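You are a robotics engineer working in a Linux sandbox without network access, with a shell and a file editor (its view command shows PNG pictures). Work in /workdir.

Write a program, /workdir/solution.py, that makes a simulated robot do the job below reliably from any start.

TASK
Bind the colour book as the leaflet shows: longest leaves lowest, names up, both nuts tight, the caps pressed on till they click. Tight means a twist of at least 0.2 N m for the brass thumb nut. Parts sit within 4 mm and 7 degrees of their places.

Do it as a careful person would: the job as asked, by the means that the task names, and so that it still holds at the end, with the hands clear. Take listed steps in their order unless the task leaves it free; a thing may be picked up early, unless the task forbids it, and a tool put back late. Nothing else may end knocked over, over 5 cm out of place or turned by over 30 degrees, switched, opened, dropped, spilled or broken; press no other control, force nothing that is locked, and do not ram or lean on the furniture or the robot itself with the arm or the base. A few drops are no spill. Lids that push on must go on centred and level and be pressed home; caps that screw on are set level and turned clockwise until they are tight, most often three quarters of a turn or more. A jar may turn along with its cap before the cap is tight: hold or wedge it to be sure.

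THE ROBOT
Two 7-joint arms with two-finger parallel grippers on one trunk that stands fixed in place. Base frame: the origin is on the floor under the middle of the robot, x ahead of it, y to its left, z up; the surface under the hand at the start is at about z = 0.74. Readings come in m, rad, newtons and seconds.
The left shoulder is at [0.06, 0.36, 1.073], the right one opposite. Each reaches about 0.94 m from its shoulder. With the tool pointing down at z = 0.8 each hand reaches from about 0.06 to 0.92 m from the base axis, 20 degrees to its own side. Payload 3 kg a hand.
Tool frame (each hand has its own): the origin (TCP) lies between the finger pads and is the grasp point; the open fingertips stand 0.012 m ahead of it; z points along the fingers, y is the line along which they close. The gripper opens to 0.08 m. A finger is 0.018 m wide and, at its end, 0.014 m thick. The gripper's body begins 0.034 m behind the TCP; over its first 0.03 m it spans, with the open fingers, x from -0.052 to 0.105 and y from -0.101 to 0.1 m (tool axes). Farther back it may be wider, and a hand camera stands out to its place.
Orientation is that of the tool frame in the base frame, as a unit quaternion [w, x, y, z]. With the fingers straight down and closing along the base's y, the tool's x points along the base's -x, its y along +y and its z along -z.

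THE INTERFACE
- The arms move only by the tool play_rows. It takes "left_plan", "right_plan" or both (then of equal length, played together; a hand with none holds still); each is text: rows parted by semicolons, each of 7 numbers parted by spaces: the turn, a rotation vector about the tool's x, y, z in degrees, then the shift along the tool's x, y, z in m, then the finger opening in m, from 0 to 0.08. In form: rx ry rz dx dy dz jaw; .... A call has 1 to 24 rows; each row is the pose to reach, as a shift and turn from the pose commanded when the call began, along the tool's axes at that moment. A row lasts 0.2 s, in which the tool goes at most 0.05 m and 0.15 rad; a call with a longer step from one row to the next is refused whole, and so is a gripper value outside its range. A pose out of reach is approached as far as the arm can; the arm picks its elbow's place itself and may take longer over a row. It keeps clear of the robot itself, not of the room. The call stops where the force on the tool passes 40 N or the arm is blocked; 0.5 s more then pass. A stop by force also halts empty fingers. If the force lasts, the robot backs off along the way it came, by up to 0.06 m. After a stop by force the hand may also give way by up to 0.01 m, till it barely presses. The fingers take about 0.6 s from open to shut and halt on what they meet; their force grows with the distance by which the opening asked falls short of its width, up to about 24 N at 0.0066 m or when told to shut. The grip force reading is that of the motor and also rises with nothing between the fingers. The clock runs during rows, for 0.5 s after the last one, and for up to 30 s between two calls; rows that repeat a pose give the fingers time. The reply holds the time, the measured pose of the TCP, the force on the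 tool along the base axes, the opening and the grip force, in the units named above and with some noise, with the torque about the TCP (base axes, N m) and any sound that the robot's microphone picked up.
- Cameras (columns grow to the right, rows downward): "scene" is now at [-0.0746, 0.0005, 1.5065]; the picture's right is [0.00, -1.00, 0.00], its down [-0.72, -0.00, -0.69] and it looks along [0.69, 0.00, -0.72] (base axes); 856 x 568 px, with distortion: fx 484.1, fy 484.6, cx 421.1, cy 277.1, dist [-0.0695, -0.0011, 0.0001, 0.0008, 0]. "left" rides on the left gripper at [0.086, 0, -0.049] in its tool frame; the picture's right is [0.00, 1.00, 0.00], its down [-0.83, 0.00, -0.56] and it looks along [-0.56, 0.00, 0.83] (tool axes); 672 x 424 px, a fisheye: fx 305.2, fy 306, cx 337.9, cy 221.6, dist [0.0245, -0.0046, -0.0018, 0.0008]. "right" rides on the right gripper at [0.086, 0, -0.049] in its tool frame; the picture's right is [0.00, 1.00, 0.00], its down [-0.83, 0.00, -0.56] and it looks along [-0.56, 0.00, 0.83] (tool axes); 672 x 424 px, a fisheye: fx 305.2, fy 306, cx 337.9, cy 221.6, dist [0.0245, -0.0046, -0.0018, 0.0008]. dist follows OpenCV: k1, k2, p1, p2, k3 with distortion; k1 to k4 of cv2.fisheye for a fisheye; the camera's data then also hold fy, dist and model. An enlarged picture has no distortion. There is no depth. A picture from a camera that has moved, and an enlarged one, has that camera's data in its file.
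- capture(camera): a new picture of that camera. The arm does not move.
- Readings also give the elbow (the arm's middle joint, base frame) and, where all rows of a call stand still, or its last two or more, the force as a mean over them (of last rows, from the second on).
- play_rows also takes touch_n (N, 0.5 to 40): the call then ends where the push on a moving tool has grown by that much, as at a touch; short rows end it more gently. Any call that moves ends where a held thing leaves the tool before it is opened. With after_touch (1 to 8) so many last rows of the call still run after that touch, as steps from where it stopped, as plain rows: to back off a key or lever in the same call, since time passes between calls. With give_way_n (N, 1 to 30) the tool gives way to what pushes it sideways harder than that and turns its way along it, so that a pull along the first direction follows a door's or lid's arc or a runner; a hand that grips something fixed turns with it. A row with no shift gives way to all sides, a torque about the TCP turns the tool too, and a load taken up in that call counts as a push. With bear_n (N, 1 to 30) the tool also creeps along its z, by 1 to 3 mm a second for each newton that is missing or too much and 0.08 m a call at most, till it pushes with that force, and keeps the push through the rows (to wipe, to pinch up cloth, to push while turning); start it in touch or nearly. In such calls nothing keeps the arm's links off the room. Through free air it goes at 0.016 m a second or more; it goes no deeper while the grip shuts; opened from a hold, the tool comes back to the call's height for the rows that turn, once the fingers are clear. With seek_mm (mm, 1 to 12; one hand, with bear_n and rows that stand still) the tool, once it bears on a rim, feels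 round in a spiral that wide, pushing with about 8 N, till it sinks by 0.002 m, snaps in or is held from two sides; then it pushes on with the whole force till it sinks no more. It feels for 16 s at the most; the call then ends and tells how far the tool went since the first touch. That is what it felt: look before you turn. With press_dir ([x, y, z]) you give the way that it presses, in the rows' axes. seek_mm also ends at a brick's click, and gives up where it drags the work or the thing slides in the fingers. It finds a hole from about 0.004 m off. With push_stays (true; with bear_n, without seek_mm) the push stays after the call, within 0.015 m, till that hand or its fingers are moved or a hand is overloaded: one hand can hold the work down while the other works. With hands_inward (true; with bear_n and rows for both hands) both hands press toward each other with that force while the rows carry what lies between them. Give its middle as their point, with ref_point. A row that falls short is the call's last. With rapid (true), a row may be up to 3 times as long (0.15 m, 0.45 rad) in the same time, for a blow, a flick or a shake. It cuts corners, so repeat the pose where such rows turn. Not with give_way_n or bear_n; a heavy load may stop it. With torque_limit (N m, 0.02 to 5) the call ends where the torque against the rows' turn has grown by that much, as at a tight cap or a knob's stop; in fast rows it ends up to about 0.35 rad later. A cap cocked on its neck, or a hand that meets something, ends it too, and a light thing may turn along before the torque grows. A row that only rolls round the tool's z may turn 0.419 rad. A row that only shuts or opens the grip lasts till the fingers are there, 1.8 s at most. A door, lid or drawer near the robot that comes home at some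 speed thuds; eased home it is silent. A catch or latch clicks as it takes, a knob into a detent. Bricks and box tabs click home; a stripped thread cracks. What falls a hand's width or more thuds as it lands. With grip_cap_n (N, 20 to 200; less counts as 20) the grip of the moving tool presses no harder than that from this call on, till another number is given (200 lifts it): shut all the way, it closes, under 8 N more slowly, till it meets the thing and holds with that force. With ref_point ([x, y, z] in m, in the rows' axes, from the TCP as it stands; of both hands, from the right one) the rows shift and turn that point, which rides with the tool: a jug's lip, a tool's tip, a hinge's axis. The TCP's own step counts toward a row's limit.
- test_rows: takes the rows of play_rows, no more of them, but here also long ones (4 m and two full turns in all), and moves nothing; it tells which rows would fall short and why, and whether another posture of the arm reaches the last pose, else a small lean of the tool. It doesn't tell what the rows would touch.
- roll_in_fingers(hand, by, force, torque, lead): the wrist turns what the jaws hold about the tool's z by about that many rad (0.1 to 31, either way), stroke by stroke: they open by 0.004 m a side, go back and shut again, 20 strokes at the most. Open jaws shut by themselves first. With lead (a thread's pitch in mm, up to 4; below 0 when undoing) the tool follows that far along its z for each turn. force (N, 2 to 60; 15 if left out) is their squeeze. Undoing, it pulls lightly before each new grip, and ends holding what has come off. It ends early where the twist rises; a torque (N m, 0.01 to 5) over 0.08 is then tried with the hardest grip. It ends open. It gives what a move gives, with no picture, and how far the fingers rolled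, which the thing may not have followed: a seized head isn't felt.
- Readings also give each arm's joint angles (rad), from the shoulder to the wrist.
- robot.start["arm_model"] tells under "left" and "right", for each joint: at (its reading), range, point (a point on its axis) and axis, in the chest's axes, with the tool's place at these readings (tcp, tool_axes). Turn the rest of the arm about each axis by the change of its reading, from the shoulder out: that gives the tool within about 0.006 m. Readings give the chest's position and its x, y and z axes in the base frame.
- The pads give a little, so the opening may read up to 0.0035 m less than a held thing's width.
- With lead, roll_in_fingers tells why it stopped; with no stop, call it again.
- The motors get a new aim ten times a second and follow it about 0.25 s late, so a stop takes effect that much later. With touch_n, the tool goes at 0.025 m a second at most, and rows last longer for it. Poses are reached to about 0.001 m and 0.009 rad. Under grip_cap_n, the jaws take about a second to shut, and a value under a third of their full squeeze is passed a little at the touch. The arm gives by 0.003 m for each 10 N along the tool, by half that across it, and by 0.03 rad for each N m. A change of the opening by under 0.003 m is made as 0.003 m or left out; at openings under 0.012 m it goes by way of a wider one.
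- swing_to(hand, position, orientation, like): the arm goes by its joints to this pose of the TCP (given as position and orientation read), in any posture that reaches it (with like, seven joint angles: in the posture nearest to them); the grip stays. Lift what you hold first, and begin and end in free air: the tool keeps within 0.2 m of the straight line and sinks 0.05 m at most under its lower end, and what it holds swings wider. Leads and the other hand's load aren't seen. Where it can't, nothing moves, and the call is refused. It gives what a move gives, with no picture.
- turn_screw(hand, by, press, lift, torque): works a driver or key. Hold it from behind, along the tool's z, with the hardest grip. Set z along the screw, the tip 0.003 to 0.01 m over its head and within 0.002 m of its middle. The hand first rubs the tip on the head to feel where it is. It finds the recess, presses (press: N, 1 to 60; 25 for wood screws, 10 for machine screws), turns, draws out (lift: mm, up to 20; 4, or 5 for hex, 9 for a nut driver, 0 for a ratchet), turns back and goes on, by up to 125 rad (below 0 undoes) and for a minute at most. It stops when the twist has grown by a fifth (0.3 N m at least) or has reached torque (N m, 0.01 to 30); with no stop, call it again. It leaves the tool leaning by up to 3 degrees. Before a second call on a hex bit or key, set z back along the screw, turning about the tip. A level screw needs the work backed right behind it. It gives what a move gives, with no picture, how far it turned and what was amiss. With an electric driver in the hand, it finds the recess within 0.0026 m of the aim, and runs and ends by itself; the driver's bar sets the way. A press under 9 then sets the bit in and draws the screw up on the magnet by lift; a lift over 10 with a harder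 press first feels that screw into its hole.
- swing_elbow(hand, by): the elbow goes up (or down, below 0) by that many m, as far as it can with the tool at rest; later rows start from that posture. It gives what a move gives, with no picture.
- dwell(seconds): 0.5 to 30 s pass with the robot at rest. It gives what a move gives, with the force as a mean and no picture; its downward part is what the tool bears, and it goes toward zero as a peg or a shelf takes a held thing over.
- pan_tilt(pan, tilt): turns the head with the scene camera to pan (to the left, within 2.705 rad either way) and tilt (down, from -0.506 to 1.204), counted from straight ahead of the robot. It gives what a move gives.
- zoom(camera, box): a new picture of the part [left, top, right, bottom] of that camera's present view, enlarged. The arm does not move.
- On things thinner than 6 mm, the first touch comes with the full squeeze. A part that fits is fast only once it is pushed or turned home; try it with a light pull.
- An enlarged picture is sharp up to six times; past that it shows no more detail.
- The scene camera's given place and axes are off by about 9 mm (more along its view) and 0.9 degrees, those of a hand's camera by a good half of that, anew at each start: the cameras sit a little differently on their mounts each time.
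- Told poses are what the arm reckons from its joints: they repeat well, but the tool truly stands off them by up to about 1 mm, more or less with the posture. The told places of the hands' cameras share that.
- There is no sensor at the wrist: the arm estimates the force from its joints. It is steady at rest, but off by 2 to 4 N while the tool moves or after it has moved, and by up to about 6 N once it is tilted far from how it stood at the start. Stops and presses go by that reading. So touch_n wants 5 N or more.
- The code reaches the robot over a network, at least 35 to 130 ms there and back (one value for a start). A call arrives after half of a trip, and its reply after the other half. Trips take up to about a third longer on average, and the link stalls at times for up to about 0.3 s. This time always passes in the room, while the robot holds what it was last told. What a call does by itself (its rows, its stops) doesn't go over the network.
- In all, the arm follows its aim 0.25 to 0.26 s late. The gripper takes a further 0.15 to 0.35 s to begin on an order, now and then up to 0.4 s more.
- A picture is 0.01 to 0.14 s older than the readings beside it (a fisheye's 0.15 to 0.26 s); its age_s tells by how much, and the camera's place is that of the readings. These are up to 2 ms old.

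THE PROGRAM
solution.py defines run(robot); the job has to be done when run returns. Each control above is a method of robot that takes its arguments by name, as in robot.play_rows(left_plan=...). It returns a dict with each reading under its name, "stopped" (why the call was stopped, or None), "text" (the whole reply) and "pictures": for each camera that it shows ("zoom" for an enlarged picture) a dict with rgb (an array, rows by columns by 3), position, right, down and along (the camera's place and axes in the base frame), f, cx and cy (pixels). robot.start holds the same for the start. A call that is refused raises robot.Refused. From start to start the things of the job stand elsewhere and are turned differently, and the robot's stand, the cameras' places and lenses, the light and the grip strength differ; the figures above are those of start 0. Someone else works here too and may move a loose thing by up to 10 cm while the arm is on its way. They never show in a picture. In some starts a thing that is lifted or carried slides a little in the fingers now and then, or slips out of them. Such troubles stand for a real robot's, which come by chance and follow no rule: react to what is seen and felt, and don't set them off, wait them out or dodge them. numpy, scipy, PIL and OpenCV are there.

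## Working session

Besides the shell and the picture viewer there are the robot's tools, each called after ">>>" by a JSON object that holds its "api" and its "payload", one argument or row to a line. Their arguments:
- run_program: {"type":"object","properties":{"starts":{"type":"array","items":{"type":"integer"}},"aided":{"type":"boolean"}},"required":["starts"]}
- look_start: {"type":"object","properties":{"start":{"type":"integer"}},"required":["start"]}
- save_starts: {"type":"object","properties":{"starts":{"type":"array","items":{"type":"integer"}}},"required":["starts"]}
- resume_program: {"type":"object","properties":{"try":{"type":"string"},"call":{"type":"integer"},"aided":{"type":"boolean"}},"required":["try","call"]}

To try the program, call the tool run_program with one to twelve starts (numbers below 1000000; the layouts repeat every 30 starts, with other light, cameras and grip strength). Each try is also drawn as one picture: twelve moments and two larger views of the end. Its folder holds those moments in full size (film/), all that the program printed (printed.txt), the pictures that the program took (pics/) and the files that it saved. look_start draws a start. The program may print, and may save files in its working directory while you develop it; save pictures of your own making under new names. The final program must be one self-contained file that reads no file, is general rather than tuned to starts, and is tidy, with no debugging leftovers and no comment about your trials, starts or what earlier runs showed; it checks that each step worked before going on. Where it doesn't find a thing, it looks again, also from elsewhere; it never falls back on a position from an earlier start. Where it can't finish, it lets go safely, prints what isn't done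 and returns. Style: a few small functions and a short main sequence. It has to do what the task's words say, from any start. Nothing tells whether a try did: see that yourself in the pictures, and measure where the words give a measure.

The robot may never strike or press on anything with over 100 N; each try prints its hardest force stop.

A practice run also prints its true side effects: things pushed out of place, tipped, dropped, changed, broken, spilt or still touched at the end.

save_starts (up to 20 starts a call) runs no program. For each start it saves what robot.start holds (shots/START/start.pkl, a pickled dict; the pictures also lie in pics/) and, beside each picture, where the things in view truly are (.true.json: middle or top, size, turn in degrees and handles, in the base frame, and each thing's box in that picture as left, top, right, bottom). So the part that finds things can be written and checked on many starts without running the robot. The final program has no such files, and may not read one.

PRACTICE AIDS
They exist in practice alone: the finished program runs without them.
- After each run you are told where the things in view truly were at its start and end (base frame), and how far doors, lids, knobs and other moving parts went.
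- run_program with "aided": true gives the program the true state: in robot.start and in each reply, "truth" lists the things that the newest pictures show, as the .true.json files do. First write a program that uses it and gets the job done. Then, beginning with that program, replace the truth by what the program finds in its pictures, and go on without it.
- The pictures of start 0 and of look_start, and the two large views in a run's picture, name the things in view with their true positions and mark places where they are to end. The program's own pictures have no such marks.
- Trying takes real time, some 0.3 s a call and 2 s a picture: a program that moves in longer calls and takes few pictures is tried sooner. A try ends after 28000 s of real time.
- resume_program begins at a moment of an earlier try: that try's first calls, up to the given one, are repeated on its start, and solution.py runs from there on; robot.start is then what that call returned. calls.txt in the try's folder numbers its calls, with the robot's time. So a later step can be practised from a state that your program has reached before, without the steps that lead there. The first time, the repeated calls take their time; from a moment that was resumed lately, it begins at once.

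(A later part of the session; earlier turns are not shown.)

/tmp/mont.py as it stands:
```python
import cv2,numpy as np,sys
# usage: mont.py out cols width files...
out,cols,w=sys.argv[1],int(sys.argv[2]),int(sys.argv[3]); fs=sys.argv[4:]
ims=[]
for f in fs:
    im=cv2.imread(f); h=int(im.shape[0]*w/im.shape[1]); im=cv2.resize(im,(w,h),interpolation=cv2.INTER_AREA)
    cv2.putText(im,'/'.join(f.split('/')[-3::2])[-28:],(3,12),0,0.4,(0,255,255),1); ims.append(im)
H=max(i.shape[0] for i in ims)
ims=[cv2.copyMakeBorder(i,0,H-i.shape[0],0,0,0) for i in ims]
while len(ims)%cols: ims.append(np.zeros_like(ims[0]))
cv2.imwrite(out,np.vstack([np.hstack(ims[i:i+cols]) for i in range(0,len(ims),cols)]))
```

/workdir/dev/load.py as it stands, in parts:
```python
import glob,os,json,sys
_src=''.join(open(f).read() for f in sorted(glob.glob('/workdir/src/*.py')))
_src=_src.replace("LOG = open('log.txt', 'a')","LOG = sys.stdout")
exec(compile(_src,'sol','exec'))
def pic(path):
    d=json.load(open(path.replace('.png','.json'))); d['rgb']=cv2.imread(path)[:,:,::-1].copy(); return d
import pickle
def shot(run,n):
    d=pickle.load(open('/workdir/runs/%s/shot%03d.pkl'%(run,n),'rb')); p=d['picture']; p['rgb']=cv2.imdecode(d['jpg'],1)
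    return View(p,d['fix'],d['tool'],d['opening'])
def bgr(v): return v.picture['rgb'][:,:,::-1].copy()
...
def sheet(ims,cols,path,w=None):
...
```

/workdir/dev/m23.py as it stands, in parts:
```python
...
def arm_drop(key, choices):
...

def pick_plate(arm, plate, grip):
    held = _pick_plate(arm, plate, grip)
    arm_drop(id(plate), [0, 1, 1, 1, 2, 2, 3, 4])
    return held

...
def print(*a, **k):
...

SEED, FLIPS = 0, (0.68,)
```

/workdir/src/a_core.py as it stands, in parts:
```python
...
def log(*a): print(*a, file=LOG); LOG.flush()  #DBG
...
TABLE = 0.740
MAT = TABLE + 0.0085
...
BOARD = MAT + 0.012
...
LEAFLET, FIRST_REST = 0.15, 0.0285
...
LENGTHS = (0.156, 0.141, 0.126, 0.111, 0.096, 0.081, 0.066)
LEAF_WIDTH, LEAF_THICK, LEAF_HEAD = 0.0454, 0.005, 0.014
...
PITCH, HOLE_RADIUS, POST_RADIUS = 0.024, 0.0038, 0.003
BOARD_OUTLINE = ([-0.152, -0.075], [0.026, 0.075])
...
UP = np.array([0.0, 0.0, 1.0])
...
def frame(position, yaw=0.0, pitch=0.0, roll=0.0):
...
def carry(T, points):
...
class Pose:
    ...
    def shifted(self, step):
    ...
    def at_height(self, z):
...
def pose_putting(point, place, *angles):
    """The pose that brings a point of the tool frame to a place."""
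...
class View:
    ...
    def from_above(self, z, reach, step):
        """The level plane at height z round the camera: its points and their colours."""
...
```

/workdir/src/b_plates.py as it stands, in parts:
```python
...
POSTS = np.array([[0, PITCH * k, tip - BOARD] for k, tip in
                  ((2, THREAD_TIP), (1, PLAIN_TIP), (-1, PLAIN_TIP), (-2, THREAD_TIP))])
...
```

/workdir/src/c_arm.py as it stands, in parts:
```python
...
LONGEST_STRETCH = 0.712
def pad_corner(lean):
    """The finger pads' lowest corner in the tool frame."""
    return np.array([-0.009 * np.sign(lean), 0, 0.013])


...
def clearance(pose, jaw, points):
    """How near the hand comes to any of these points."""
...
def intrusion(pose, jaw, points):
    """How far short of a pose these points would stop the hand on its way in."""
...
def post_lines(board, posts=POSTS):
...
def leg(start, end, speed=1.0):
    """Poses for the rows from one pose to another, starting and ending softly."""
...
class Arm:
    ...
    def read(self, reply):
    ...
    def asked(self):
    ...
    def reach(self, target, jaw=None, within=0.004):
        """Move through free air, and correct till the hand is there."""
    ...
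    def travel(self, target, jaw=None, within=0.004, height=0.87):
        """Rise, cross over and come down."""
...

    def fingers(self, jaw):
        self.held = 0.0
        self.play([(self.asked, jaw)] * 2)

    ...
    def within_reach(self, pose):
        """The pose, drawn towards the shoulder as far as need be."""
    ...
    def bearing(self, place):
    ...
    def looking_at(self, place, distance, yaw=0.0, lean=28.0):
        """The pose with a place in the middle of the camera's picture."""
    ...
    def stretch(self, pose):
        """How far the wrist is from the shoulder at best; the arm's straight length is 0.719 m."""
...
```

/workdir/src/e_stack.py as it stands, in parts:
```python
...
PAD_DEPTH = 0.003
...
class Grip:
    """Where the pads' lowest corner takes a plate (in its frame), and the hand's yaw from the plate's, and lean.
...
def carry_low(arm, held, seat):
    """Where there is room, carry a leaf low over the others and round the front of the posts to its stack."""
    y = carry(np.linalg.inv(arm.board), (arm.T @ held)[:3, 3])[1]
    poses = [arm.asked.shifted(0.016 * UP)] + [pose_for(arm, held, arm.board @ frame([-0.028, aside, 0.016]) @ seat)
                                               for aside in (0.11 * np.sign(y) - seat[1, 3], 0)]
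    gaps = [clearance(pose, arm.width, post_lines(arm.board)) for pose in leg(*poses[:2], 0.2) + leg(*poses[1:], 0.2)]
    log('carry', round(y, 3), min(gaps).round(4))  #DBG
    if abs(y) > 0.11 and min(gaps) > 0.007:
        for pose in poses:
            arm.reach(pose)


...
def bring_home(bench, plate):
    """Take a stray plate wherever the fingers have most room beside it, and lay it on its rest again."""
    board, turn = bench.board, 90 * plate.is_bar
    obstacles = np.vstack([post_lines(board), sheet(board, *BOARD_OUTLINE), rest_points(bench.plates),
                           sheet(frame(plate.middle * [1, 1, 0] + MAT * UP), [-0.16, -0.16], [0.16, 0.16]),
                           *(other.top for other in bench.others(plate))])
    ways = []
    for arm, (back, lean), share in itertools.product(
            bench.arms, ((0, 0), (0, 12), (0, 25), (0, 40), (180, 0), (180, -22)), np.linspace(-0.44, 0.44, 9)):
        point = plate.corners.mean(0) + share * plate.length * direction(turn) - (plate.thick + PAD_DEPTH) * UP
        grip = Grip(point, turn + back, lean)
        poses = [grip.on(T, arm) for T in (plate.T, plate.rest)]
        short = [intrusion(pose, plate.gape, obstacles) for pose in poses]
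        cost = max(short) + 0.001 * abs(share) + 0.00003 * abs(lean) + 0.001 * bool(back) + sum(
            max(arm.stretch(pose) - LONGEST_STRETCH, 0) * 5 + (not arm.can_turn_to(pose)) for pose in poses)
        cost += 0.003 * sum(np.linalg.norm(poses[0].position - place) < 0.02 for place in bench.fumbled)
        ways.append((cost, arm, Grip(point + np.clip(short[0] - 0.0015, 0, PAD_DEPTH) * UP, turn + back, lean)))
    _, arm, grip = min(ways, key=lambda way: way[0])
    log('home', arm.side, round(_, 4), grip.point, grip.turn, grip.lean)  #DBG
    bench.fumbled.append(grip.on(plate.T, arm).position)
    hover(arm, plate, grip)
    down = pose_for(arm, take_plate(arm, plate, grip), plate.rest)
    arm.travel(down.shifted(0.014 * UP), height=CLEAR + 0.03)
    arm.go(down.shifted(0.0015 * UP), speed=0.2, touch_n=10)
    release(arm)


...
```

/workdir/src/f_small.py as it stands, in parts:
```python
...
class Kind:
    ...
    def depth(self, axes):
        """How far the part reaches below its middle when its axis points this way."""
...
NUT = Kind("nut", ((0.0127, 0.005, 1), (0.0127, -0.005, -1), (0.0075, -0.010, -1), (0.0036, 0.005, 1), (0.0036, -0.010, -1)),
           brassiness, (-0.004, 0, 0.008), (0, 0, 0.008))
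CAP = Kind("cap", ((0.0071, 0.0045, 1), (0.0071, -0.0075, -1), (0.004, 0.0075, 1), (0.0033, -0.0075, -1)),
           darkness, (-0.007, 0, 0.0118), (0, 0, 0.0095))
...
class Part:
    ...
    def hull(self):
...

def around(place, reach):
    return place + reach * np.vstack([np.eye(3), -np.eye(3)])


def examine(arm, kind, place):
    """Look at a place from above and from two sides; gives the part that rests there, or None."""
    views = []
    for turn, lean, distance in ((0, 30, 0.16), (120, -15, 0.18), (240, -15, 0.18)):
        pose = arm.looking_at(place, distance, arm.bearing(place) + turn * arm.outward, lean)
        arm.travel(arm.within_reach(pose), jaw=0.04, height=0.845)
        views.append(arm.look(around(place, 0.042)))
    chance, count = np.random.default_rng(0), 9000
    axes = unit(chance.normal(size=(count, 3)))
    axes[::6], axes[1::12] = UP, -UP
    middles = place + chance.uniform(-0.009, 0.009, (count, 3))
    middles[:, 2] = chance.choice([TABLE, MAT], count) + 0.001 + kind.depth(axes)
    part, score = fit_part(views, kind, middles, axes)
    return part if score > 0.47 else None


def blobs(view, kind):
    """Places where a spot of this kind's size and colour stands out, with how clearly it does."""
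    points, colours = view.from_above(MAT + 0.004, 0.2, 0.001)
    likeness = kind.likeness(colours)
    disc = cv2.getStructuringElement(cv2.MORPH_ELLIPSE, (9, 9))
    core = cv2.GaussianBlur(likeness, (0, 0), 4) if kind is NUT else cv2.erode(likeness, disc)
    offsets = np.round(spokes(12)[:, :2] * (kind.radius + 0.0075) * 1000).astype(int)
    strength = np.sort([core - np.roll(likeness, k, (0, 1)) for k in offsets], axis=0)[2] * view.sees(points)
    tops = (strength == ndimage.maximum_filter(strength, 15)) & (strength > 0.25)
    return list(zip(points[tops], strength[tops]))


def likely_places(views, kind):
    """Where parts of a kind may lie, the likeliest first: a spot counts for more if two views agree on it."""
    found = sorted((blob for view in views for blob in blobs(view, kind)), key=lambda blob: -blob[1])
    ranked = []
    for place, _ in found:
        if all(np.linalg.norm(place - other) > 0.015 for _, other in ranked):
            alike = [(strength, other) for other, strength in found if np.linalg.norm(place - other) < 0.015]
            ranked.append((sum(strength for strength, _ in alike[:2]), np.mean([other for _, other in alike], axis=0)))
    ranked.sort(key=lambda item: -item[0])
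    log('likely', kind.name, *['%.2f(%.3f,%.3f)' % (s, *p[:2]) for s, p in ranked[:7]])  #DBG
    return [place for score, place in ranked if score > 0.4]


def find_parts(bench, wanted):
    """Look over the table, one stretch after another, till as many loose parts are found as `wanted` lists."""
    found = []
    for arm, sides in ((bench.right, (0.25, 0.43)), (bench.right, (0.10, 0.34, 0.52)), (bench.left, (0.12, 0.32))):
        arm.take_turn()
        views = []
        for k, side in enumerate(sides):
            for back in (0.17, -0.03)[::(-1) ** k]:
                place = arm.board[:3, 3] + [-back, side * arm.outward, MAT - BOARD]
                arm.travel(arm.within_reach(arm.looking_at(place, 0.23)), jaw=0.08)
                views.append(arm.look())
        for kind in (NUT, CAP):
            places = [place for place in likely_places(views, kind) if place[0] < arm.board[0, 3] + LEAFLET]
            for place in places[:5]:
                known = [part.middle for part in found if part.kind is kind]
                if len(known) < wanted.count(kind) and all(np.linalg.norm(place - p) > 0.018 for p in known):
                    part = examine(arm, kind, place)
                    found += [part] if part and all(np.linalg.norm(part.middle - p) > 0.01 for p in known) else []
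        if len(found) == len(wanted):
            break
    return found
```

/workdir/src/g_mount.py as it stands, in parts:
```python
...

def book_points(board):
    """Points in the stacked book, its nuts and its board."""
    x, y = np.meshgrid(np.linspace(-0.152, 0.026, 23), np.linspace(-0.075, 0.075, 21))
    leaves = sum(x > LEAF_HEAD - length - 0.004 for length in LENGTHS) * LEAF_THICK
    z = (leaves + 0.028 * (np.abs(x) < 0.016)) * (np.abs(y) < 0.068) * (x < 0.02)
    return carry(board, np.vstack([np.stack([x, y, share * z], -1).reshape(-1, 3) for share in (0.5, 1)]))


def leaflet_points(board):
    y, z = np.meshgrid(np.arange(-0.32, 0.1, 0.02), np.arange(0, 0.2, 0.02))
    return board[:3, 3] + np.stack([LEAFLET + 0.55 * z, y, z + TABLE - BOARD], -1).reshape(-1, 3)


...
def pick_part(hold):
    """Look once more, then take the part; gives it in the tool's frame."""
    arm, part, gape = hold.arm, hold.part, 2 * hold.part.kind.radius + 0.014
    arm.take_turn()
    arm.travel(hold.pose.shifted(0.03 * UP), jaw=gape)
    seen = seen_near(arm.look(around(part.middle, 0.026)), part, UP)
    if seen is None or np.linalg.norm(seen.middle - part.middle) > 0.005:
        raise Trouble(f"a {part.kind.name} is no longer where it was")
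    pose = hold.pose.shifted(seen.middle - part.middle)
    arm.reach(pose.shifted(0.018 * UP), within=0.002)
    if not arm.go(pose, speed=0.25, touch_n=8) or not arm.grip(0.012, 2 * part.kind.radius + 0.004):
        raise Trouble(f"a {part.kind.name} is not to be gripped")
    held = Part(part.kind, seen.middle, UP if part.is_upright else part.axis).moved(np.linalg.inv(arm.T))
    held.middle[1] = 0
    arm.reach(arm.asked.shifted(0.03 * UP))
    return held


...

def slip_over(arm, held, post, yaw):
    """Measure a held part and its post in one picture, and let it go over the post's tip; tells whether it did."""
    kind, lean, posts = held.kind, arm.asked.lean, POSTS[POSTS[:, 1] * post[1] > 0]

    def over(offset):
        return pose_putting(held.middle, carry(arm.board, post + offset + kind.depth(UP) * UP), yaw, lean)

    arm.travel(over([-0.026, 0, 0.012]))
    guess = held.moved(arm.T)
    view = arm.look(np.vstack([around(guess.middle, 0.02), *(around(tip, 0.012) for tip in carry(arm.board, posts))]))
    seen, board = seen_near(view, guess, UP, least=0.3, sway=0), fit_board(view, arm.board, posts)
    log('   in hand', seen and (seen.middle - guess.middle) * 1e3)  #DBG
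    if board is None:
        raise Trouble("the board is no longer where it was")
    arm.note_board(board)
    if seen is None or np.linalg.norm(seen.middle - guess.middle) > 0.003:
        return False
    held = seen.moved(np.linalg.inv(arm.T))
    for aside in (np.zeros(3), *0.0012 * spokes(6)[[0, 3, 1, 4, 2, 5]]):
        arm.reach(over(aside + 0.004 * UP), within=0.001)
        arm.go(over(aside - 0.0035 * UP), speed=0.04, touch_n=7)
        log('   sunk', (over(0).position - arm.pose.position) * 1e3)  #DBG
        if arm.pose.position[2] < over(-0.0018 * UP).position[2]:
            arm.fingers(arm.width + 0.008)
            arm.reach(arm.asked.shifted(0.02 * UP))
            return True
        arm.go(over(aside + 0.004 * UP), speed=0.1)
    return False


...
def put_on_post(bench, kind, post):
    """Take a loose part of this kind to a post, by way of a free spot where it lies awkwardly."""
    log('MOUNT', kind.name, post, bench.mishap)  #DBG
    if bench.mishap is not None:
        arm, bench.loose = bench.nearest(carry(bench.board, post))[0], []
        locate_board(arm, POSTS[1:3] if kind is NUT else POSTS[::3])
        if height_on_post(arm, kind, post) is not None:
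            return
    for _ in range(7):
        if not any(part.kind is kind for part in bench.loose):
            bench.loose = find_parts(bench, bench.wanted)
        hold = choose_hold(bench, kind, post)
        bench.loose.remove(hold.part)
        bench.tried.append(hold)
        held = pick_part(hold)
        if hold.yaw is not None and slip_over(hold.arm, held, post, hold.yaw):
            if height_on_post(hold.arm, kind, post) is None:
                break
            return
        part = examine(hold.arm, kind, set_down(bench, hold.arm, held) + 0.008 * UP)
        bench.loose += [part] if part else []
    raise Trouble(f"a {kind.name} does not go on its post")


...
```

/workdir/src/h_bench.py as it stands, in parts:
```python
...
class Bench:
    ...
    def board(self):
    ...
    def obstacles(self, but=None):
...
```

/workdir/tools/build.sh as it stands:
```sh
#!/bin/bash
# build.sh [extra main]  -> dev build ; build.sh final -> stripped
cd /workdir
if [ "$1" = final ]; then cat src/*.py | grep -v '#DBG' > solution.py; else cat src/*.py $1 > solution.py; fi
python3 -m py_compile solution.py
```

```bash
cd /workdir && python3 - <<'P'
import re
def sub(f,a,b):
    s=open(f).read(); assert s.count(a)==1,(f,a,s.count(a)); open(f,'w').write(s.replace(a,b))
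sub('src/c_arm.py','''    """The finger pads' lowest corner in the tool frame."""
    return np.array([-0.009 * np.sign(lean), 0, 0.013])''','''    """The finger pads' lowest corner in the tool frame; for an upright hand, the middle of their lower edge."""
    return np.array([-0.009 * np.clip(lean / 8, -1, 1), 0, 0.013])''')
sub('src/e_stack.py','''        short = [intrusion(pose, plate.gape, obstacles) for pose in poses]
''','''        short = [max(intrusion(pose, jaw, obstacles) for jaw in (plate.gape, plate.width - 0.002)) for pose in poses]
''')
sub('src/e_stack.py','''        ways.append((cost, arm, Grip(point + np.clip(short[0] - 0.0015, 0, PAD_DEPTH) * UP, turn + back, lean)))''',
'''        ways.append((cost, arm, Grip(point + min(short[0] + 0.002, PAD_DEPTH + 0.0012) * UP, turn + back, lean)))''')
# low carry, shared
sub('src/c_arm.py','''    def fingers(self, jaw):''','''    def skim(self, poses, obstacles, gap):
        """Carry a thing low through these poses, unless the hand would come too near to obstacles or overreach."""
        way = [pose for ends in zip(poses, poses[1:]) for pose in leg(*ends, 0.2)]
        log('skim', min(clearance(pose, self.width, obstacles) for pose in way).round(4), max(map(self.stretch, way)).round(4))  #DBG
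        if all(clearance(pose, self.width, obstacles) > gap and self.stretch(pose) < LONGEST_STRETCH + 0.002 for pose in way):
            for pose in poses:
                self.reach(pose)

    def fingers(self, jaw):''')
sub('src/e_stack.py','''    gaps = [clearance(pose, arm.width, post_lines(arm.board)) for pose in leg(*poses[:2], 0.2) + leg(*poses[1:], 0.2)]
    log('carry', round(y, 3), min(gaps).round(4))  #DBG
    if abs(y) > 0.11 and min(gaps) > 0.007:
        for pose in poses:
            arm.reach(pose)
''','''    if abs(y) > 0.11:
        arm.skim(poses, post_lines(arm.board), 0.007)
''')
sub('src/g_mount.py','''    arm.reach(arm.asked.shifted(0.03 * UP))
    return held
''','''    arm.reach(arm.asked.at_height(arm.asked.position[2] + MAT + 0.022 - seen.hull[:, 2].min().clip(None, MAT + 0.01)))
    return held
''')
sub('src/g_mount.py','''def slip_over(arm, held, post, yaw):
    """Measure a held part and its post in one picture, and let it go over the post's tip; tells whether it did."""
    kind, lean, posts = held.kind, arm.asked.lean, POSTS[POSTS[:, 1] * post[1] > 0]

    def over(offset):
        return pose_putting(held.middle, carry(arm.board, post + offset + kind.depth(UP) * UP), yaw, lean)

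    arm.travel(over([-0.026, 0, 0.012]))
''','''def slip_over(bench, arm, held, post, yaw):
    """Measure a held part and its post in one picture, and let it go over the post's tip; tells whether it did."""
    kind, lean, posts = held.kind, arm.asked.lean, POSTS[POSTS[:, 1] * post[1] > 0]

    def over(offset):
        return pose_putting(held.middle, carry(arm.board, post + offset + kind.depth(UP) * UP), yaw, lean)

    aside = np.clip(carry(np.linalg.inv(arm.board), arm.pose.position)[1], -0.19, 0.19) - post[1]
    arm.skim([arm.asked, over([-0.03, aside, 0]).at_height(arm.asked.position[2])], bench.obstacles(), 0.009)
    arm.travel(over([-0.026, 0, 0.012]), height=over(0.022 * UP).position[2], margin=0.004)
''')
sub('src/g_mount.py','slip_over(hold.arm, held, post, hold.yaw)','slip_over(bench, hold.arm, held, post, hold.yaw)')
P
grep -n "\.travel(" src/*.py | cut -c1-190
```

```text
src/c_arm.py:203:            self.travel(self.source.shifted(0.02 * UP))
src/d_survey.py:52:        arm.travel(arm.looking_at([x, y * arm.outward, LEAF_REST], 0.25))
src/d_survey.py:62:            arm.travel(arm.looking_at(middle + [dx, dy * arm.outward, 0], 0.185, yaw * arm.outward, lean))
src/d_survey.py:75:        arm.travel(arm.looking_at([x, y, PLAIN_TIP], 0.2, 0, 30))
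src/d_survey.py:90:        arm.travel(arm.looking_at(tips.mean(0), distance, heading(guess[:, 0]), lean), jaw=max(arm.jaw, 0.03))
src/d_survey.py:102:        arm.travel(arm.looking_at([x, y, LEAF_REST], 0.25), jaw=0.08)
src/d_survey.py:123:    arm.travel(arm.within_reach(arm.looking_at(spot, distance, lean=22.0)), jaw=0.08)
src/e_stack.py:78:    arm.travel(grip.on(plate.T, arm).shifted(0.025 * UP), jaw=plate.gape, height=CLEAR + 0.016)
src/e_stack.py:122:        arm.travel(pose_for(arm, held, short), height=pose_for(arm, held, short).position[2])
src/e_stack.py:178:    arm.travel(down.shifted(0.014 * UP), height=CLEAR + 0.03)
src/e_stack.py:195:    arm.travel(start.shifted(0.012 * UP), within=0.002, height=CLEAR + leaf.length + 0.01)
src/f_small.py:155:        arm.travel(arm.within_reach(pose), jaw=0.04, height=0.845)
src/f_small.py:200:                arm.travel(arm.within_reach(arm.looking_at(place, 0.23)), jaw=0.08)
src/g_mount.py:103:    arm.travel(hold.pose.shifted(0.03 * UP), jaw=gape)
src/g_mount.py:127:    arm.travel(pose.shifted(0.012 * UP), within=0.002)
src/g_mount.py:143:    arm.travel(over([-0.026, 0, 0.012]), height=over(0.022 * UP).position[2], margin=0.004)
src/g_mount.py:170:    arm.travel(arm.within_reach(pose), jaw=NUT_GAPE, height=0.855)
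src/g_mount.py:213:    arm.travel(pose.shifted(0.018 * UP), jaw=0.0, within=0.0015)
src/g_mount.py:277:    arm.travel(strokes[0][3].shifted(0.03 * UP), jaw=NUT_GAPE)
src/g_mount.py:320:    arm.travel(pose.shifted(0.005 * UP), jaw=0.0, within=0.001)
```

```bash
cd /workdir && python3 - <<'P'
def sub(f,a,b):
    s=open(f).read(); assert s.count(a)==1,(f,a,s.count(a)); open(f,'w').write(s.replace(a,b))
sub('src/g_mount.py','''    arm.reach(arm.asked.at_height(arm.asked.position[2] + MAT + 0.022 - seen.hull[:, 2].min().clip(None, MAT + 0.01)))
''','''    arm.reach(arm.asked.shifted(0.03 * UP))
''')
sub('src/g_mount.py',', margin=0.004)',')')
# search on the book
sub('src/f_small.py','''def blobs(view, kind):
    """Places where a spot of this kind's size and colour stands out, with how clearly it does."""
    points, colours = view.from_above(MAT + 0.004, 0.2, 0.001)
    likeness = kind.likeness(colours)
''','''def book_heights(board, points):
    """How high the board and the stacked leaves stand over the tray at these points."""
    x, y, _ = np.moveaxis(carry(np.linalg.inv(board), points), -1, 0)
    (front, right), (back, left) = BOARD_OUTLINE
    leaves = sum(x > LEAF_HEAD - length for length in LENGTHS) * (np.abs(np.abs(y) - 1.5 * PITCH) < LEAF_WIDTH / 2)
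    return (BOARD - MAT + leaves * (x < LEAF_HEAD) * LEAF_THICK) * (front < x) * (x < back) * (right < y) * (y < left)


def blobs(view, kind, board):
    """Places where a spot of this kind's size and colour stands out, with how clearly it does."""
    points = view.from_above(MAT + 0.004, 0.2, 0.001)[0]
    points[..., 2] += book_heights(board, points)
    likeness = kind.likeness(view.colours(points))
''')
sub('src/f_small.py','''def likely_places(views, kind):
    """Where parts of a kind may lie, the likeliest first: a spot counts for more if two views agree on it."""
    found = sorted((blob for view in views for blob in blobs(view, kind)), key=lambda blob: -blob[1])
''','''def likely_places(views, kind, board):
    """Where loose parts of a kind may lie, the likeliest first: a spot counts for more if two views agree on it."""
    found = sorted((blob for view in views for blob in blobs(view, kind, board)), key=lambda blob: -blob[1])
''')
sub('src/f_small.py','''    return [place for score, place in ranked if score > 0.4]
''','''    return [place for score, place in ranked if score > 0.4 and place[0] < board[0, 3] + LEAFLET
            and np.linalg.norm((carry(board, POSTS) - place)[:, :2], axis=1).min() > 0.017]
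''')
sub('src/f_small.py','''            places = [place for place in likely_places(views, kind) if place[0] < arm.board[0, 3] + LEAFLET]
            for place in places[:5]:
''','''            for place in likely_places(views, kind, arm.board)[:5]:
''')
sub('src/f_small.py','''    middles[:, 2] = chance.choice([TABLE, MAT], count) + 0.001 + kind.depth(axes)
''','''    grounds = [TABLE, MAT] if place[2] < BOARD else MAT + book_heights(arm.board, middles + kind.radius * axes[::-1])
    middles[:, 2] = chance.choice(grounds, count) + 0.001 + kind.depth(axes)
''')
sub('src/f_small.py','''        arm.travel(arm.within_reach(pose), jaw=0.04, height=0.845)
''','''        arm.travel(arm.within_reach(pose), jaw=0.04, height=0.845)
''')
P
python3 - <<'P'
import sys; sys.path.insert(0,'/workdir/dev')
from load import *
import pickle
d=pickle.load(open('/workdir/shots/0/start.pkl','rb'))
class R: start=d
a=Arm(R,'right')
for turn, lean, distance in ((0, 30, 0.16), (120, -15, 0.18), (240, -15, 0.18)):
    p=np.array([.72,0,MAT+.004]); print(a.looking_at(p,distance,a.bearing(p)-turn,lean).position-p)
P
```

```text
[-0.0334 -0.017   0.0739]
[ 0.0001 -0.0409  0.0918]
[-0.0354  0.0204  0.0918]
```

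```bash
cd /workdir && python3 - <<'P'
def sub(f,a,b):
    s=open(f).read(); assert s.count(a)==1,(f,a,s.count(a)); open(f,'w').write(s.replace(a,b))
sub('src/f_small.py','''        pose = arm.looking_at(place, distance, arm.bearing(place) + turn * arm.outward, lean)
        arm.travel(arm.within_reach(pose), jaw=0.04, height=0.845)
''','''        pose = arm.within_reach(arm.looking_at(place, distance, arm.bearing(place) + turn * arm.outward, lean))
        near_book = clearance(pose, 0.04, book_points(arm.board)) < 0.02
        arm.travel(pose.shifted(0.025 * near_book * UP), jaw=0.04, height=0.845 + 0.025 * near_book)
''')
sub('src/f_small.py','''    grounds = [TABLE, MAT] if place[2] < BOARD else MAT + book_heights(arm.board, middles + kind.radius * axes[::-1])
''','''    grounds = [TABLE, MAT] if place[2] < BOARD else MAT + book_heights(arm.board, place + kind.radius * axes)
''')
s=open('src/g_mount.py').read()
i=s.index('def book_points'); j=s.index('def leaflet_points')
bp=s[i:j]; open('src/g_mount.py','w').write(s[:i]+s[j:])
s=open('src/f_small.py').read()
i=s.index('def book_heights'); j=s.index('def blobs')
bh=s[i:j]; s=s[:i]+s[j:]
bp='''def book_points(board):
    """Points in the stacked book and its board, with room for the bar and what goes on the posts."""
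    points = sheet(board, *BOARD_OUTLINE)
    x, y, _ = carry(np.linalg.inv(board), points).T
    heights = np.where((np.abs(x) < 0.016) & (np.abs(y) < 0.068), 0.075, book_heights(board, points))
    return np.vstack([points + np.outer(share * (heights + MAT - BOARD), UP) for share in (0.5, 1)])


'''
k=s.index('def around')
open('src/f_small.py','w').write(s[:k]+bh+bp+s[k:])
P
python3 - <<'P'
import sys; sys.path.insert(0,'/workdir/dev')
from load import *
import load, solution as S
P
sed -n 1,25p dev/load.py
```

```text
import glob,os,json,sys
_src=''.join(open(f).read() for f in sorted(glob.glob('/workdir/src/*.py')))
_src=_src.replace("LOG = open('log.txt', 'a')","LOG = sys.stdout")
exec(compile(_src,'sol','exec'))
def pic(path):
    d=json.load(open(path.replace('.png','.json'))); d['rgb']=cv2.imread(path)[:,:,::-1].copy(); return d
import pickle
def shot(run,n):
    d=pickle.load(open('/workdir/runs/%s/shot%03d.pkl'%(run,n),'rb')); p=d['picture']; p['rgb']=cv2.imdecode(d['jpg'],1)
    return View(p,d['fix'],d['tool'],d['opening'])
def bgr(v): return v.picture['rgb'][:,:,::-1].copy()
def dots(im,v,pts,col=(0,0,255),s=1):
    for u in v.project(pts).reshape(-1,2)*s+(s-1)/2:
        if np.all(np.abs(u)<5000): cv2.circle(im,(int(round(u[0]*16)),int(round(u[1]*16))),16,col,-1,cv2.LINE_AA,4)
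    return im
def sheet(ims,cols,path,w=None):
    if w: ims=[cv2.resize(i,(w,int(i.shape[0]*w/i.shape[1])),interpolation=cv2.INTER_AREA) for i in ims]
    H=max(i.shape[0] for i in ims); W=max(i.shape[1] for i in ims)
    out=np.zeros((H*((len(ims)+cols-1)//cols),W*cols,3),np.uint8)
    for k,i in enumerate(ims): out[k//cols*H:k//cols*H+i.shape[0],k%cols*W:k%cols*W+i.shape[1]]=i
    cv2.imwrite(path,out)
```

```bash
cd /workdir && sed -i -E 's/\bsheet\(/patch(/g' src/*.py && grep -n "patch(" src/*.py | cut -c1-150 && python3 - <<'P'
import sys; sys.path.insert(0,'/workdir/dev')
from load import *
b=frame([.783,.02,BOARD]); p=book_points(b); print(p.shape,p.min(0),p.max(0))
import re
L=open('/workdir/runs/053_start0/log.txt',errors='replace').read().split('\n')
for i,l in enumerate(L):
    if l.startswith('likely'): print(l, [x for x in L[i-12:i] if 'shot' in x])
P
```

```text
src/b_plates.py:20:def patch(T, low, high):
src/b_plates.py:78:        return patch(self.T, self.corners[3], self.corners[1])
src/e_stack.py:159:    obstacles = np.vstack([post_lines(board), patch(board, *BOARD_OUTLINE), rest_points(bench.plates),
src/e_stack.py:160:                           patch(frame(plate.middle * [1, 1, 0] + MAT * UP), [-0.16, -0.16], [0.16, 0.16]),
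src/f_small.py:156:    points = patch(board, *BOARD_OUTLINE)
(1242, 3) [ 0.631  -0.055   0.7485] [0.809  0.095  0.8235]
likely nut 2.27(0.545,-0.410) 1.86(0.748,-0.367) 1.28(0.752,-0.381) 0.83(0.971,-0.348) 0.50(1.023,-0.427) 0.38(0.995,-0.605) 0.37(0.500,-0.425) ['  shot 83', '  shot 84', '  shot 85', '  shot 86']
likely cap 2.70(0.640,-0.346) 1.64(0.639,-0.404) 1.27(0.983,-0.333) 1.22(0.634,-0.396) 1.04(0.506,-0.187) 0.81(0.982,-0.367) 0.48(0.503,-0.329) ['  shot 88', '  shot 89', '  shot 90', '  shot 91', '  shot 92']
```

```bash
cd /workdir && python3 - <<'P'
def sub(f,a,b):
    s=open(f).read(); assert s.count(a)==1,(f,a,s.count(a)); open(f,'w').write(s.replace(a,b))
sub('src/f_small.py','''    heights = np.where((np.abs(x) < 0.016) & (np.abs(y) < 0.068), 0.075, book_heights(board, points))
    return np.vstack([points + np.outer(share * (heights + MAT - BOARD), UP) for share in (0.5, 1)])
''','''    heights = np.maximum(book_heights(board, points) + MAT - BOARD, 0.063 * (np.abs(x) < 0.016) * (np.abs(y) < 0.068))
    return np.vstack([points + np.outer(share * heights, UP) for share in (0.5, 1)])
''')
sub('dev/m23.py','SEED, FLIPS = 0, (0.68,)','SEED, FLIPS = 1, ()')
sub('dev/m23.py',"arm_drop(id(plate), [0, 1, 1, 1, 2, 2, 3, 4])","arm_drop(id(plate), [0, 1, 1, 2, 3, 3, 3, 3, 4, 99, 99] if not plate.is_bar else [0, 1, 1])")
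P
python3 - <<'P'
import sys; sys.path.insert(0,'/workdir/dev')
from load import *
b=frame([.783,.02,BOARD]); p=book_points(b); print(p.shape,p.min(0),p.max(0))
vs=[shot('053_start0',n) for n in (83,84,85,86)]
print(likely_places(vs,NUT,b),likely_places(vs,CAP,b))
P
tools/build.sh dev/m23.py
```

```text
(1242, 3) [ 0.631  -0.055   0.7605] [0.809  0.095  0.8235]
likely nut 2.27(0.545,-0.410) 1.86(0.748,-0.367) 1.28(0.752,-0.381) 0.83(0.971,-0.348) 0.64(0.749,-0.031) 0.50(1.023,-0.427) 0.38(0.995,-0.605)
likely cap 2.70(0.640,-0.346) 1.64(0.639,-0.404) 1.27(0.983,-0.333) 1.22(0.634,-0.396) 1.04(0.506,-0.187) 0.81(0.982,-0.367) 0.48(0.503,-0.329)
[array([ 0.5447, -0.4097,  0.7525]), array([ 0.7484, -0.3672,  0.7525]), array([ 0.752 , -0.3807,  0.7525]), array([ 0.749 , -0.0312,  0.7995])] [array([ 0.6398, -0.346 ,  0.7525]), array([ 0.6386, -0.404 ,  0.7525]), array([ 0.6344, -0.3957,  0.7525]), array([ 0.5059, -0.1872,  0.7525]), array([ 0.5029, -0.3291,  0.7525])]
```

>>> {"api": "run_program", "payload": {
  "starts": [1,2]
}}

```text
start 1: the program ran to its end; ended at 1849 s after 622 calls; force stops 0; side effects: none; picture: runs/057_start1/film.png
truly, at the start (base frame, m): clay shade leaf middle [0.796, 0.322, 0.759], turned -90.0 degrees; sage shade leaf middle [0.653, 0.322, 0.759], turned -90.0 degrees; pine shade leaf middle [0.781, 0.248, 0.759], turned -90.0 degrees; mist shade leaf middle [0.638, 0.248, 0.759], turned -90.0 degrees; peach shade leaf middle [0.819, 0.174, 0.759], turned -90.0 degrees; brick shade leaf middle [0.676, 0.174, 0.759], turned -90.0 degrees; moss shade leaf middle [0.804, 0.1, 0.759], turned -90.0 degrees; amber shade leaf middle [0.661, 0.1, 0.759], turned -90.0 degrees; willow shade leaf middle [0.818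, -0.16, 0.759], turned -90.0 degrees; ivy shade leaf middle [0.675, -0.16, 0.759], turned -90.0 degrees; rust shade leaf middle [0.781, -0.234, 0.759], turned -90.0 degrees; shell shade leaf middle [0.638, -0.234, 0.759], turned -90.0 degrees; fern shade leaf middle [0.796, -0.308, 0.759], turned -90.0 degrees; apricot shade leaf middle [0.653, -0.308, 0.759], turned -90.0 degrees; clamp bar middle [0.588, -0.03, 0.76], turned -90.0 degrees; brass thumb nut middle [0.754, -0.488, 0.747], turned -30.0 degrees
truly, at the end (base frame, m): clay shade leaf middle [0.796, 0.322, 0.759], turned -90.0 degrees; sage shade leaf middle [0.653, 0.322, 0.759], turned -90.0 degrees; pine shade leaf middle [0.718, 0.006, 0.763], turned -89.0 degrees; mist shade leaf middle [0.638, 0.248, 0.759], turned -90.0 degrees; peach shade leaf middle [0.819, 0.174, 0.759], turned -90.0 degrees; brick shade leaf middle [0.7, 0.051, 0.761], turned -90.0 degrees; moss shade leaf middle [0.804, 0.1, 0.759], turned -90.0 degrees; amber shade leaf middle [0.661, 0.1, 0.759], turned -90.0 degrees; willow shade leaf middle [0.818, -0.16, 0.759], turned -90.0 degrees; ivy shade leaf middle [0.725, 0.005, 0.768], turned -89.0 degrees; rust shade leaf middle [0.718, -0.066, 0.763], turned -90.0 degrees; shell shade leaf middle [0.638, -0.234, 0.759], turned -90.0 degrees; fern shade leaf middle [0.796, -0.308, 0.759], turned -90.0 degrees; apricot shade leaf middle [0.653, -0.308, 0.759], turned -90.0 degrees; clamp bar middle [0.588, -0.03, 0.76], turned -90.0 degrees; brass thumb nut middle [0.754, -0.488, 0.747], turned -30.0 degrees

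start 2: the program ran to its end; ended at 1318 s after 600 calls; force stops 0; side effects: none; picture: runs/057_start2/film.png
truly, at the start (base frame, m): clay shade leaf middle [0.846, 0.422, 0.759], turned -90.0 degrees; sage shade leaf middle [0.703, 0.422, 0.759], turned -90.0 degrees; pine shade leaf middle [0.831, 0.348, 0.759], turned -90.0 degrees; mist shade leaf middle [0.688, 0.348, 0.759], turned -90.0 degrees; peach shade leaf middle [0.869, 0.274, 0.759], turned -90.0 degrees; brick shade leaf middle [0.726, 0.274, 0.759], turned -90.0 degrees; moss shade leaf middle [0.854, 0.2, 0.759], turned -90.0 degrees; amber shade leaf middle [0.711, 0.2, 0.759], turned -90.0 degrees; willow shade leaf middle [0.868, -0.06, 0.759], turned -90.0 degrees; ivy shade leaf middle [0.725, -0.06, 0.759], turned -90.0 degrees; rust shade leaf middle [0.831, -0.134, 0.759], turned -90.0 degrees; shell shade leaf middle [0.688, -0.134, 0.759], turned -90.0 degrees; fern shade leaf middle [0.846, -0.208, 0.759], turned -90.0 degrees; apricot shade leaf middle [0.703, -0.208, 0.759], turned -90.0 degrees; clamp bar middle [0.638, 0.07, 0.76], turned -90.0 degrees; brass thumb nut middle [0.86, -0.339, 0.751], turned 54.0 degrees
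truly, at the end (base frame, m): clay shade leaf middle [0.846, 0.422, 0.759], turned -90.0 degrees; sage shade leaf middle [0.703, 0.422, 0.759], turned -90.0 degrees; pine shade leaf middle [0.761, 0.131, 0.763], turned -76.0 degrees; mist shade leaf middle [0.688, 0.348, 0.759], turned -90.0 degrees; peach shade leaf middle [0.869, 0.274, 0.759], turned -90.0 degrees; brick shade leaf middle [0.788, 0.058, 0.768], turned -72.0 degrees; moss shade leaf middle [0.851, 0.215, 0.759], turned -103.0 degrees; amber shade leaf middle [0.711, 0.2, 0.759], turned -90.0 degrees; willow shade leaf middle [0.869, -0.06, 0.759], turned -90.0 degrees; ivy shade leaf middle [0.777, 0.044, 0.773], turned -99.0 degrees; rust shade leaf middle [0.779, 0.062, 0.763], turned -76.0 degrees; shell shade leaf middle [0.688, -0.134, 0.759], turned -90.0 degrees; fern shade leaf middle [0.775, 0.133, 0.768], turned -75.0 degrees; apricot shade leaf middle [0.703, -0.208, 0.759], turned -90.0 degrees; clamp bar middle [0.638, 0.07, 0.76], turned -90.0 degrees; brass thumb nut middle [0.86, -0.34, 0.75], turned 57.0 degrees
```

```bash
cd /workdir; cat > tools/ev.sh <<'E'
#!/bin/bash
# ev.sh RUN [from-line-pattern]: events
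grep -a -E "^(PLATE|TROUBLE|DROP |DROPPIC|FAILED|sought|home|MOUNT|hold |TIGHTEN|PRESS|turns|touched)" /workdir/runs/$1/log.txt | sed -E 's/np.float[0-9]+//g; s/array//g; s/ +/ /g; s/a leaf of //; s/\[ /[/g; s/ \]/]/g; s/([0-9]\.[0-9]{3})[0-9]+/\1/g; s/TROUBLE dropped on purpose//' | grep -v '^$' | cut -c1-130
E
chmod +x tools/ev.sh; tools/ev.sh 057_start1 | head -70; echo; tools/ev.sh 057_start2 | head -90; python3 tools/mont.py /tmp/d.png 3 620 runs/057_start1/drop*.jpg runs/057_start2/drop*.jpg
```

```text
PLATE 156 mm [0. 0.036 0.005] None
DROP 0 5 [0.705 0.003 0.801]
DROPPIC 1
PLATE 156 mm [0. 0.036 0.005] [0.706 0.003 0.760]
sought 156 mm [0.753 0.003 0.764] [1.1 -0.2 -0.3] True 0.330
home left 0.001 [-0.132 0. -0.006] 0 25
sought 156 mm [0.845 0.246 0.760] [0.2 -0.1 -0.1] True 0.327
PLATE 156 mm [0. -0.036 0.005] None
DROP 0 5 [0.705 -0.068 0.800]
DROPPIC 2
PLATE 156 mm [0. -0.036 0.005] [0.705 -0.069 0.760]
TROUBLE the board's posts are not to be made out
PLATE 156 mm [0. -0.036 0.005] [0.739 -0.025 0.760]
sought 156 mm [0.754 -0.067 0.767] [0.4 0.2 -0.7] True 0.234
home right 0.000 [-0.132 0. -0.006] 0 12
sought 156 mm [0.846 -0.234 0.763] [-0.9 -0.1 -0.4] True 0.231
PLATE 141 mm [0. 0.036 0.01] None
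DROP 0 4 [0.708 0.006 0.818]
DROPPIC 3
PLATE 141 mm [0. 0.036 0.01] [0.709 0.007 0.760]
sought 141 mm [0.753 0.005 0.770] [0.2 -0.8 0.4] True 0.205
home left 0.003 [-0.118 0. -0.004] 0 40
sought 141 mm [0.737 -0.158 0.763] [-0.3 0.2 0.2] True 0.190
PLATE 141 mm [0. -0.036 0.01] None
DROP 0 7 [0.708 0.061 0.796]
DROPPIC 4
PLATE 141 mm [0. -0.036 0.01] [0.708 -0.01 0.760]
TROUBLE 141 mm is not to be found
PLATE 141 mm [0. -0.036 0.01] [0.617 -0.386 0.760]
sought 141 mm [0.755 0.051 0.761] [0.3 -0.5 -24.2] True 0.252
home left 0.012 [-0.025 0. -0.003] 0 0
TROUBLE 141 mm is not to be gripped
PLATE 141 mm [0. -0.036 0.01] [0.731 0.055 0.760]
TROUBLE 141 mm is not to be found
PLATE 141 mm [0. -0.036 0.01] [0.617 -0.387 0.760]
TROUBLE 141 mm is not to be found
PLATE 141 mm [0. -0.036 0.01] [0.735 0.331 0.760]
TROUBLE 141 mm is not to be found
FAILED six attempts have failed

PLATE 156 mm [0. 0.036 0.005] None
DROP 0 5 [0.757 0.107 0.801]
DROPPIC 1
PLATE 156 mm [0. 0.036 0.005] [0.757 0.106 0.760]
sought 156 mm [0.804 0.107 0.764] [-0.3 0.1 -0.] True 0.314
home left 0.001 [-0.132 0. -0.006] 0 25
sought 156 mm [0.894 0.349 0.760] [0. 0.1 0.1] True 0.302
PLATE 156 mm [0. -0.036 0.005] None
DROP 0 5 [0.756 0.034 0.800]
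DROPPIC 2
PLATE 156 mm [0. -0.036 0.005] [0.756 0.034 0.760]
sought 156 mm [0.806 0.035 0.764] [0.2 0.1 0.4] True 0.304
home right 0.001 [-0.132 0. -0.006] 0 25
sought 156 mm [0.894 -0.134 0.761] [-0.5 0.1 0.2] True 0.306
PLATE 141 mm [0. 0.036 0.01] None
PLATE 141 mm [0. -0.036 0.01] None
DROP 0 4 [0.734 0.274 0.776]
DROPPIC 3
PLATE 141 mm [0. -0.036 0.01] [0.734 0.274 0.760]
sought 141 mm [0.781 0.275 0.761] [0.2 -0.1 -0.5] True 0.257
PLATE 126 mm [0. 0.036 0.015] None
DROP 0 4 [0.744 0.106 0.817]
DROPPIC 4
PLATE 126 mm [0. 0.036 0.015] [0.744 0.106 0.760]
sought 126 mm [0.806 0.109 0.776] [0.2 -0.9 -0.5] True 0.214
home right 0.001 [-0.049 0. -0.006] 0 40
sought 126 mm [0.893 -0.208 0.767] [-1.6 -0.4 -0.4] True 0.228
home right 0.000 [-0.062 0. -0.006] 0 0
sought 126 mm [0.894 -0.206 0.767] [-0. -0.5 -0.3] True 0.234
home right 0.000 [-0.090 0. -0.006] 0 0
sought 126 mm [0.894 -0.208 0.768] [-1. -0.7 0.3] True 0.233
home right 0.000 [-0.049 0. -0.006] 0 12
TROUBLE 126 mm does not get back on its rest
PLATE 126 mm [0. 0.036 0.015] [0.850 -0.207 0.760]
sought 126 mm [0.895 -0.206 0.767] [-0.4 -0.4 0.1] True 0.227
home right 0.001 [-0.021 0. -0.006] 0 25
sought 126 mm [0.894 -0.206 0.768] [0.3 -0.7 0.2] True 0.222
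home right 0.001 [0.006 0. -0.006] 0 25
sought 126 mm [0.893 -0.207 0.767] [-0.1 -0.7 -0.] True 0.215
home right 0.003 [-0.062 0. -0.006] 0 0
sought 126 mm [0.895 -0.207 0.767] [-0.2 -0.4 0.2] True 0.216
TROUBLE 126 mm and its posts are not to be made out
PLATE 126 mm [0. 0.036 0.015] [0.728 0.106 0.760]
sought 126 mm [0.895 -0.205 0.762] [0.6 -0.4 0.3] True 0.221
TROUBLE 126 mm is not seen on its seat
PLATE 126 mm [0. 0.036 0.015] [0.764 0.129 0.760]
sought 126 mm [0.822 0.147 0.771] [15.6 -0.9 0.6] True 0.209
home right 0.009 [-0.062 0. -0.003] 0 25
sought 126 mm [0.894 -0.208 0.762] [-1.4 -0.5 -0.4] True 0.224
TROUBLE 126 mm is not seen on its seat
PLATE 126 mm [0. 0.036 0.015] [0.763 0.129 0.760]
sought 126 mm [0.822 0.147 0.770] [14.8 -0.8 1.2] True 0.207
home right 0.009 [-0.104 0. -0.003] 0 12
sought 126 mm [0.892 -0.208 0.762] [-1.4 -0.3 0.5] True 0.224
TROUBLE 126 mm is not seen on its seat
FAILED six attempts have failed
```

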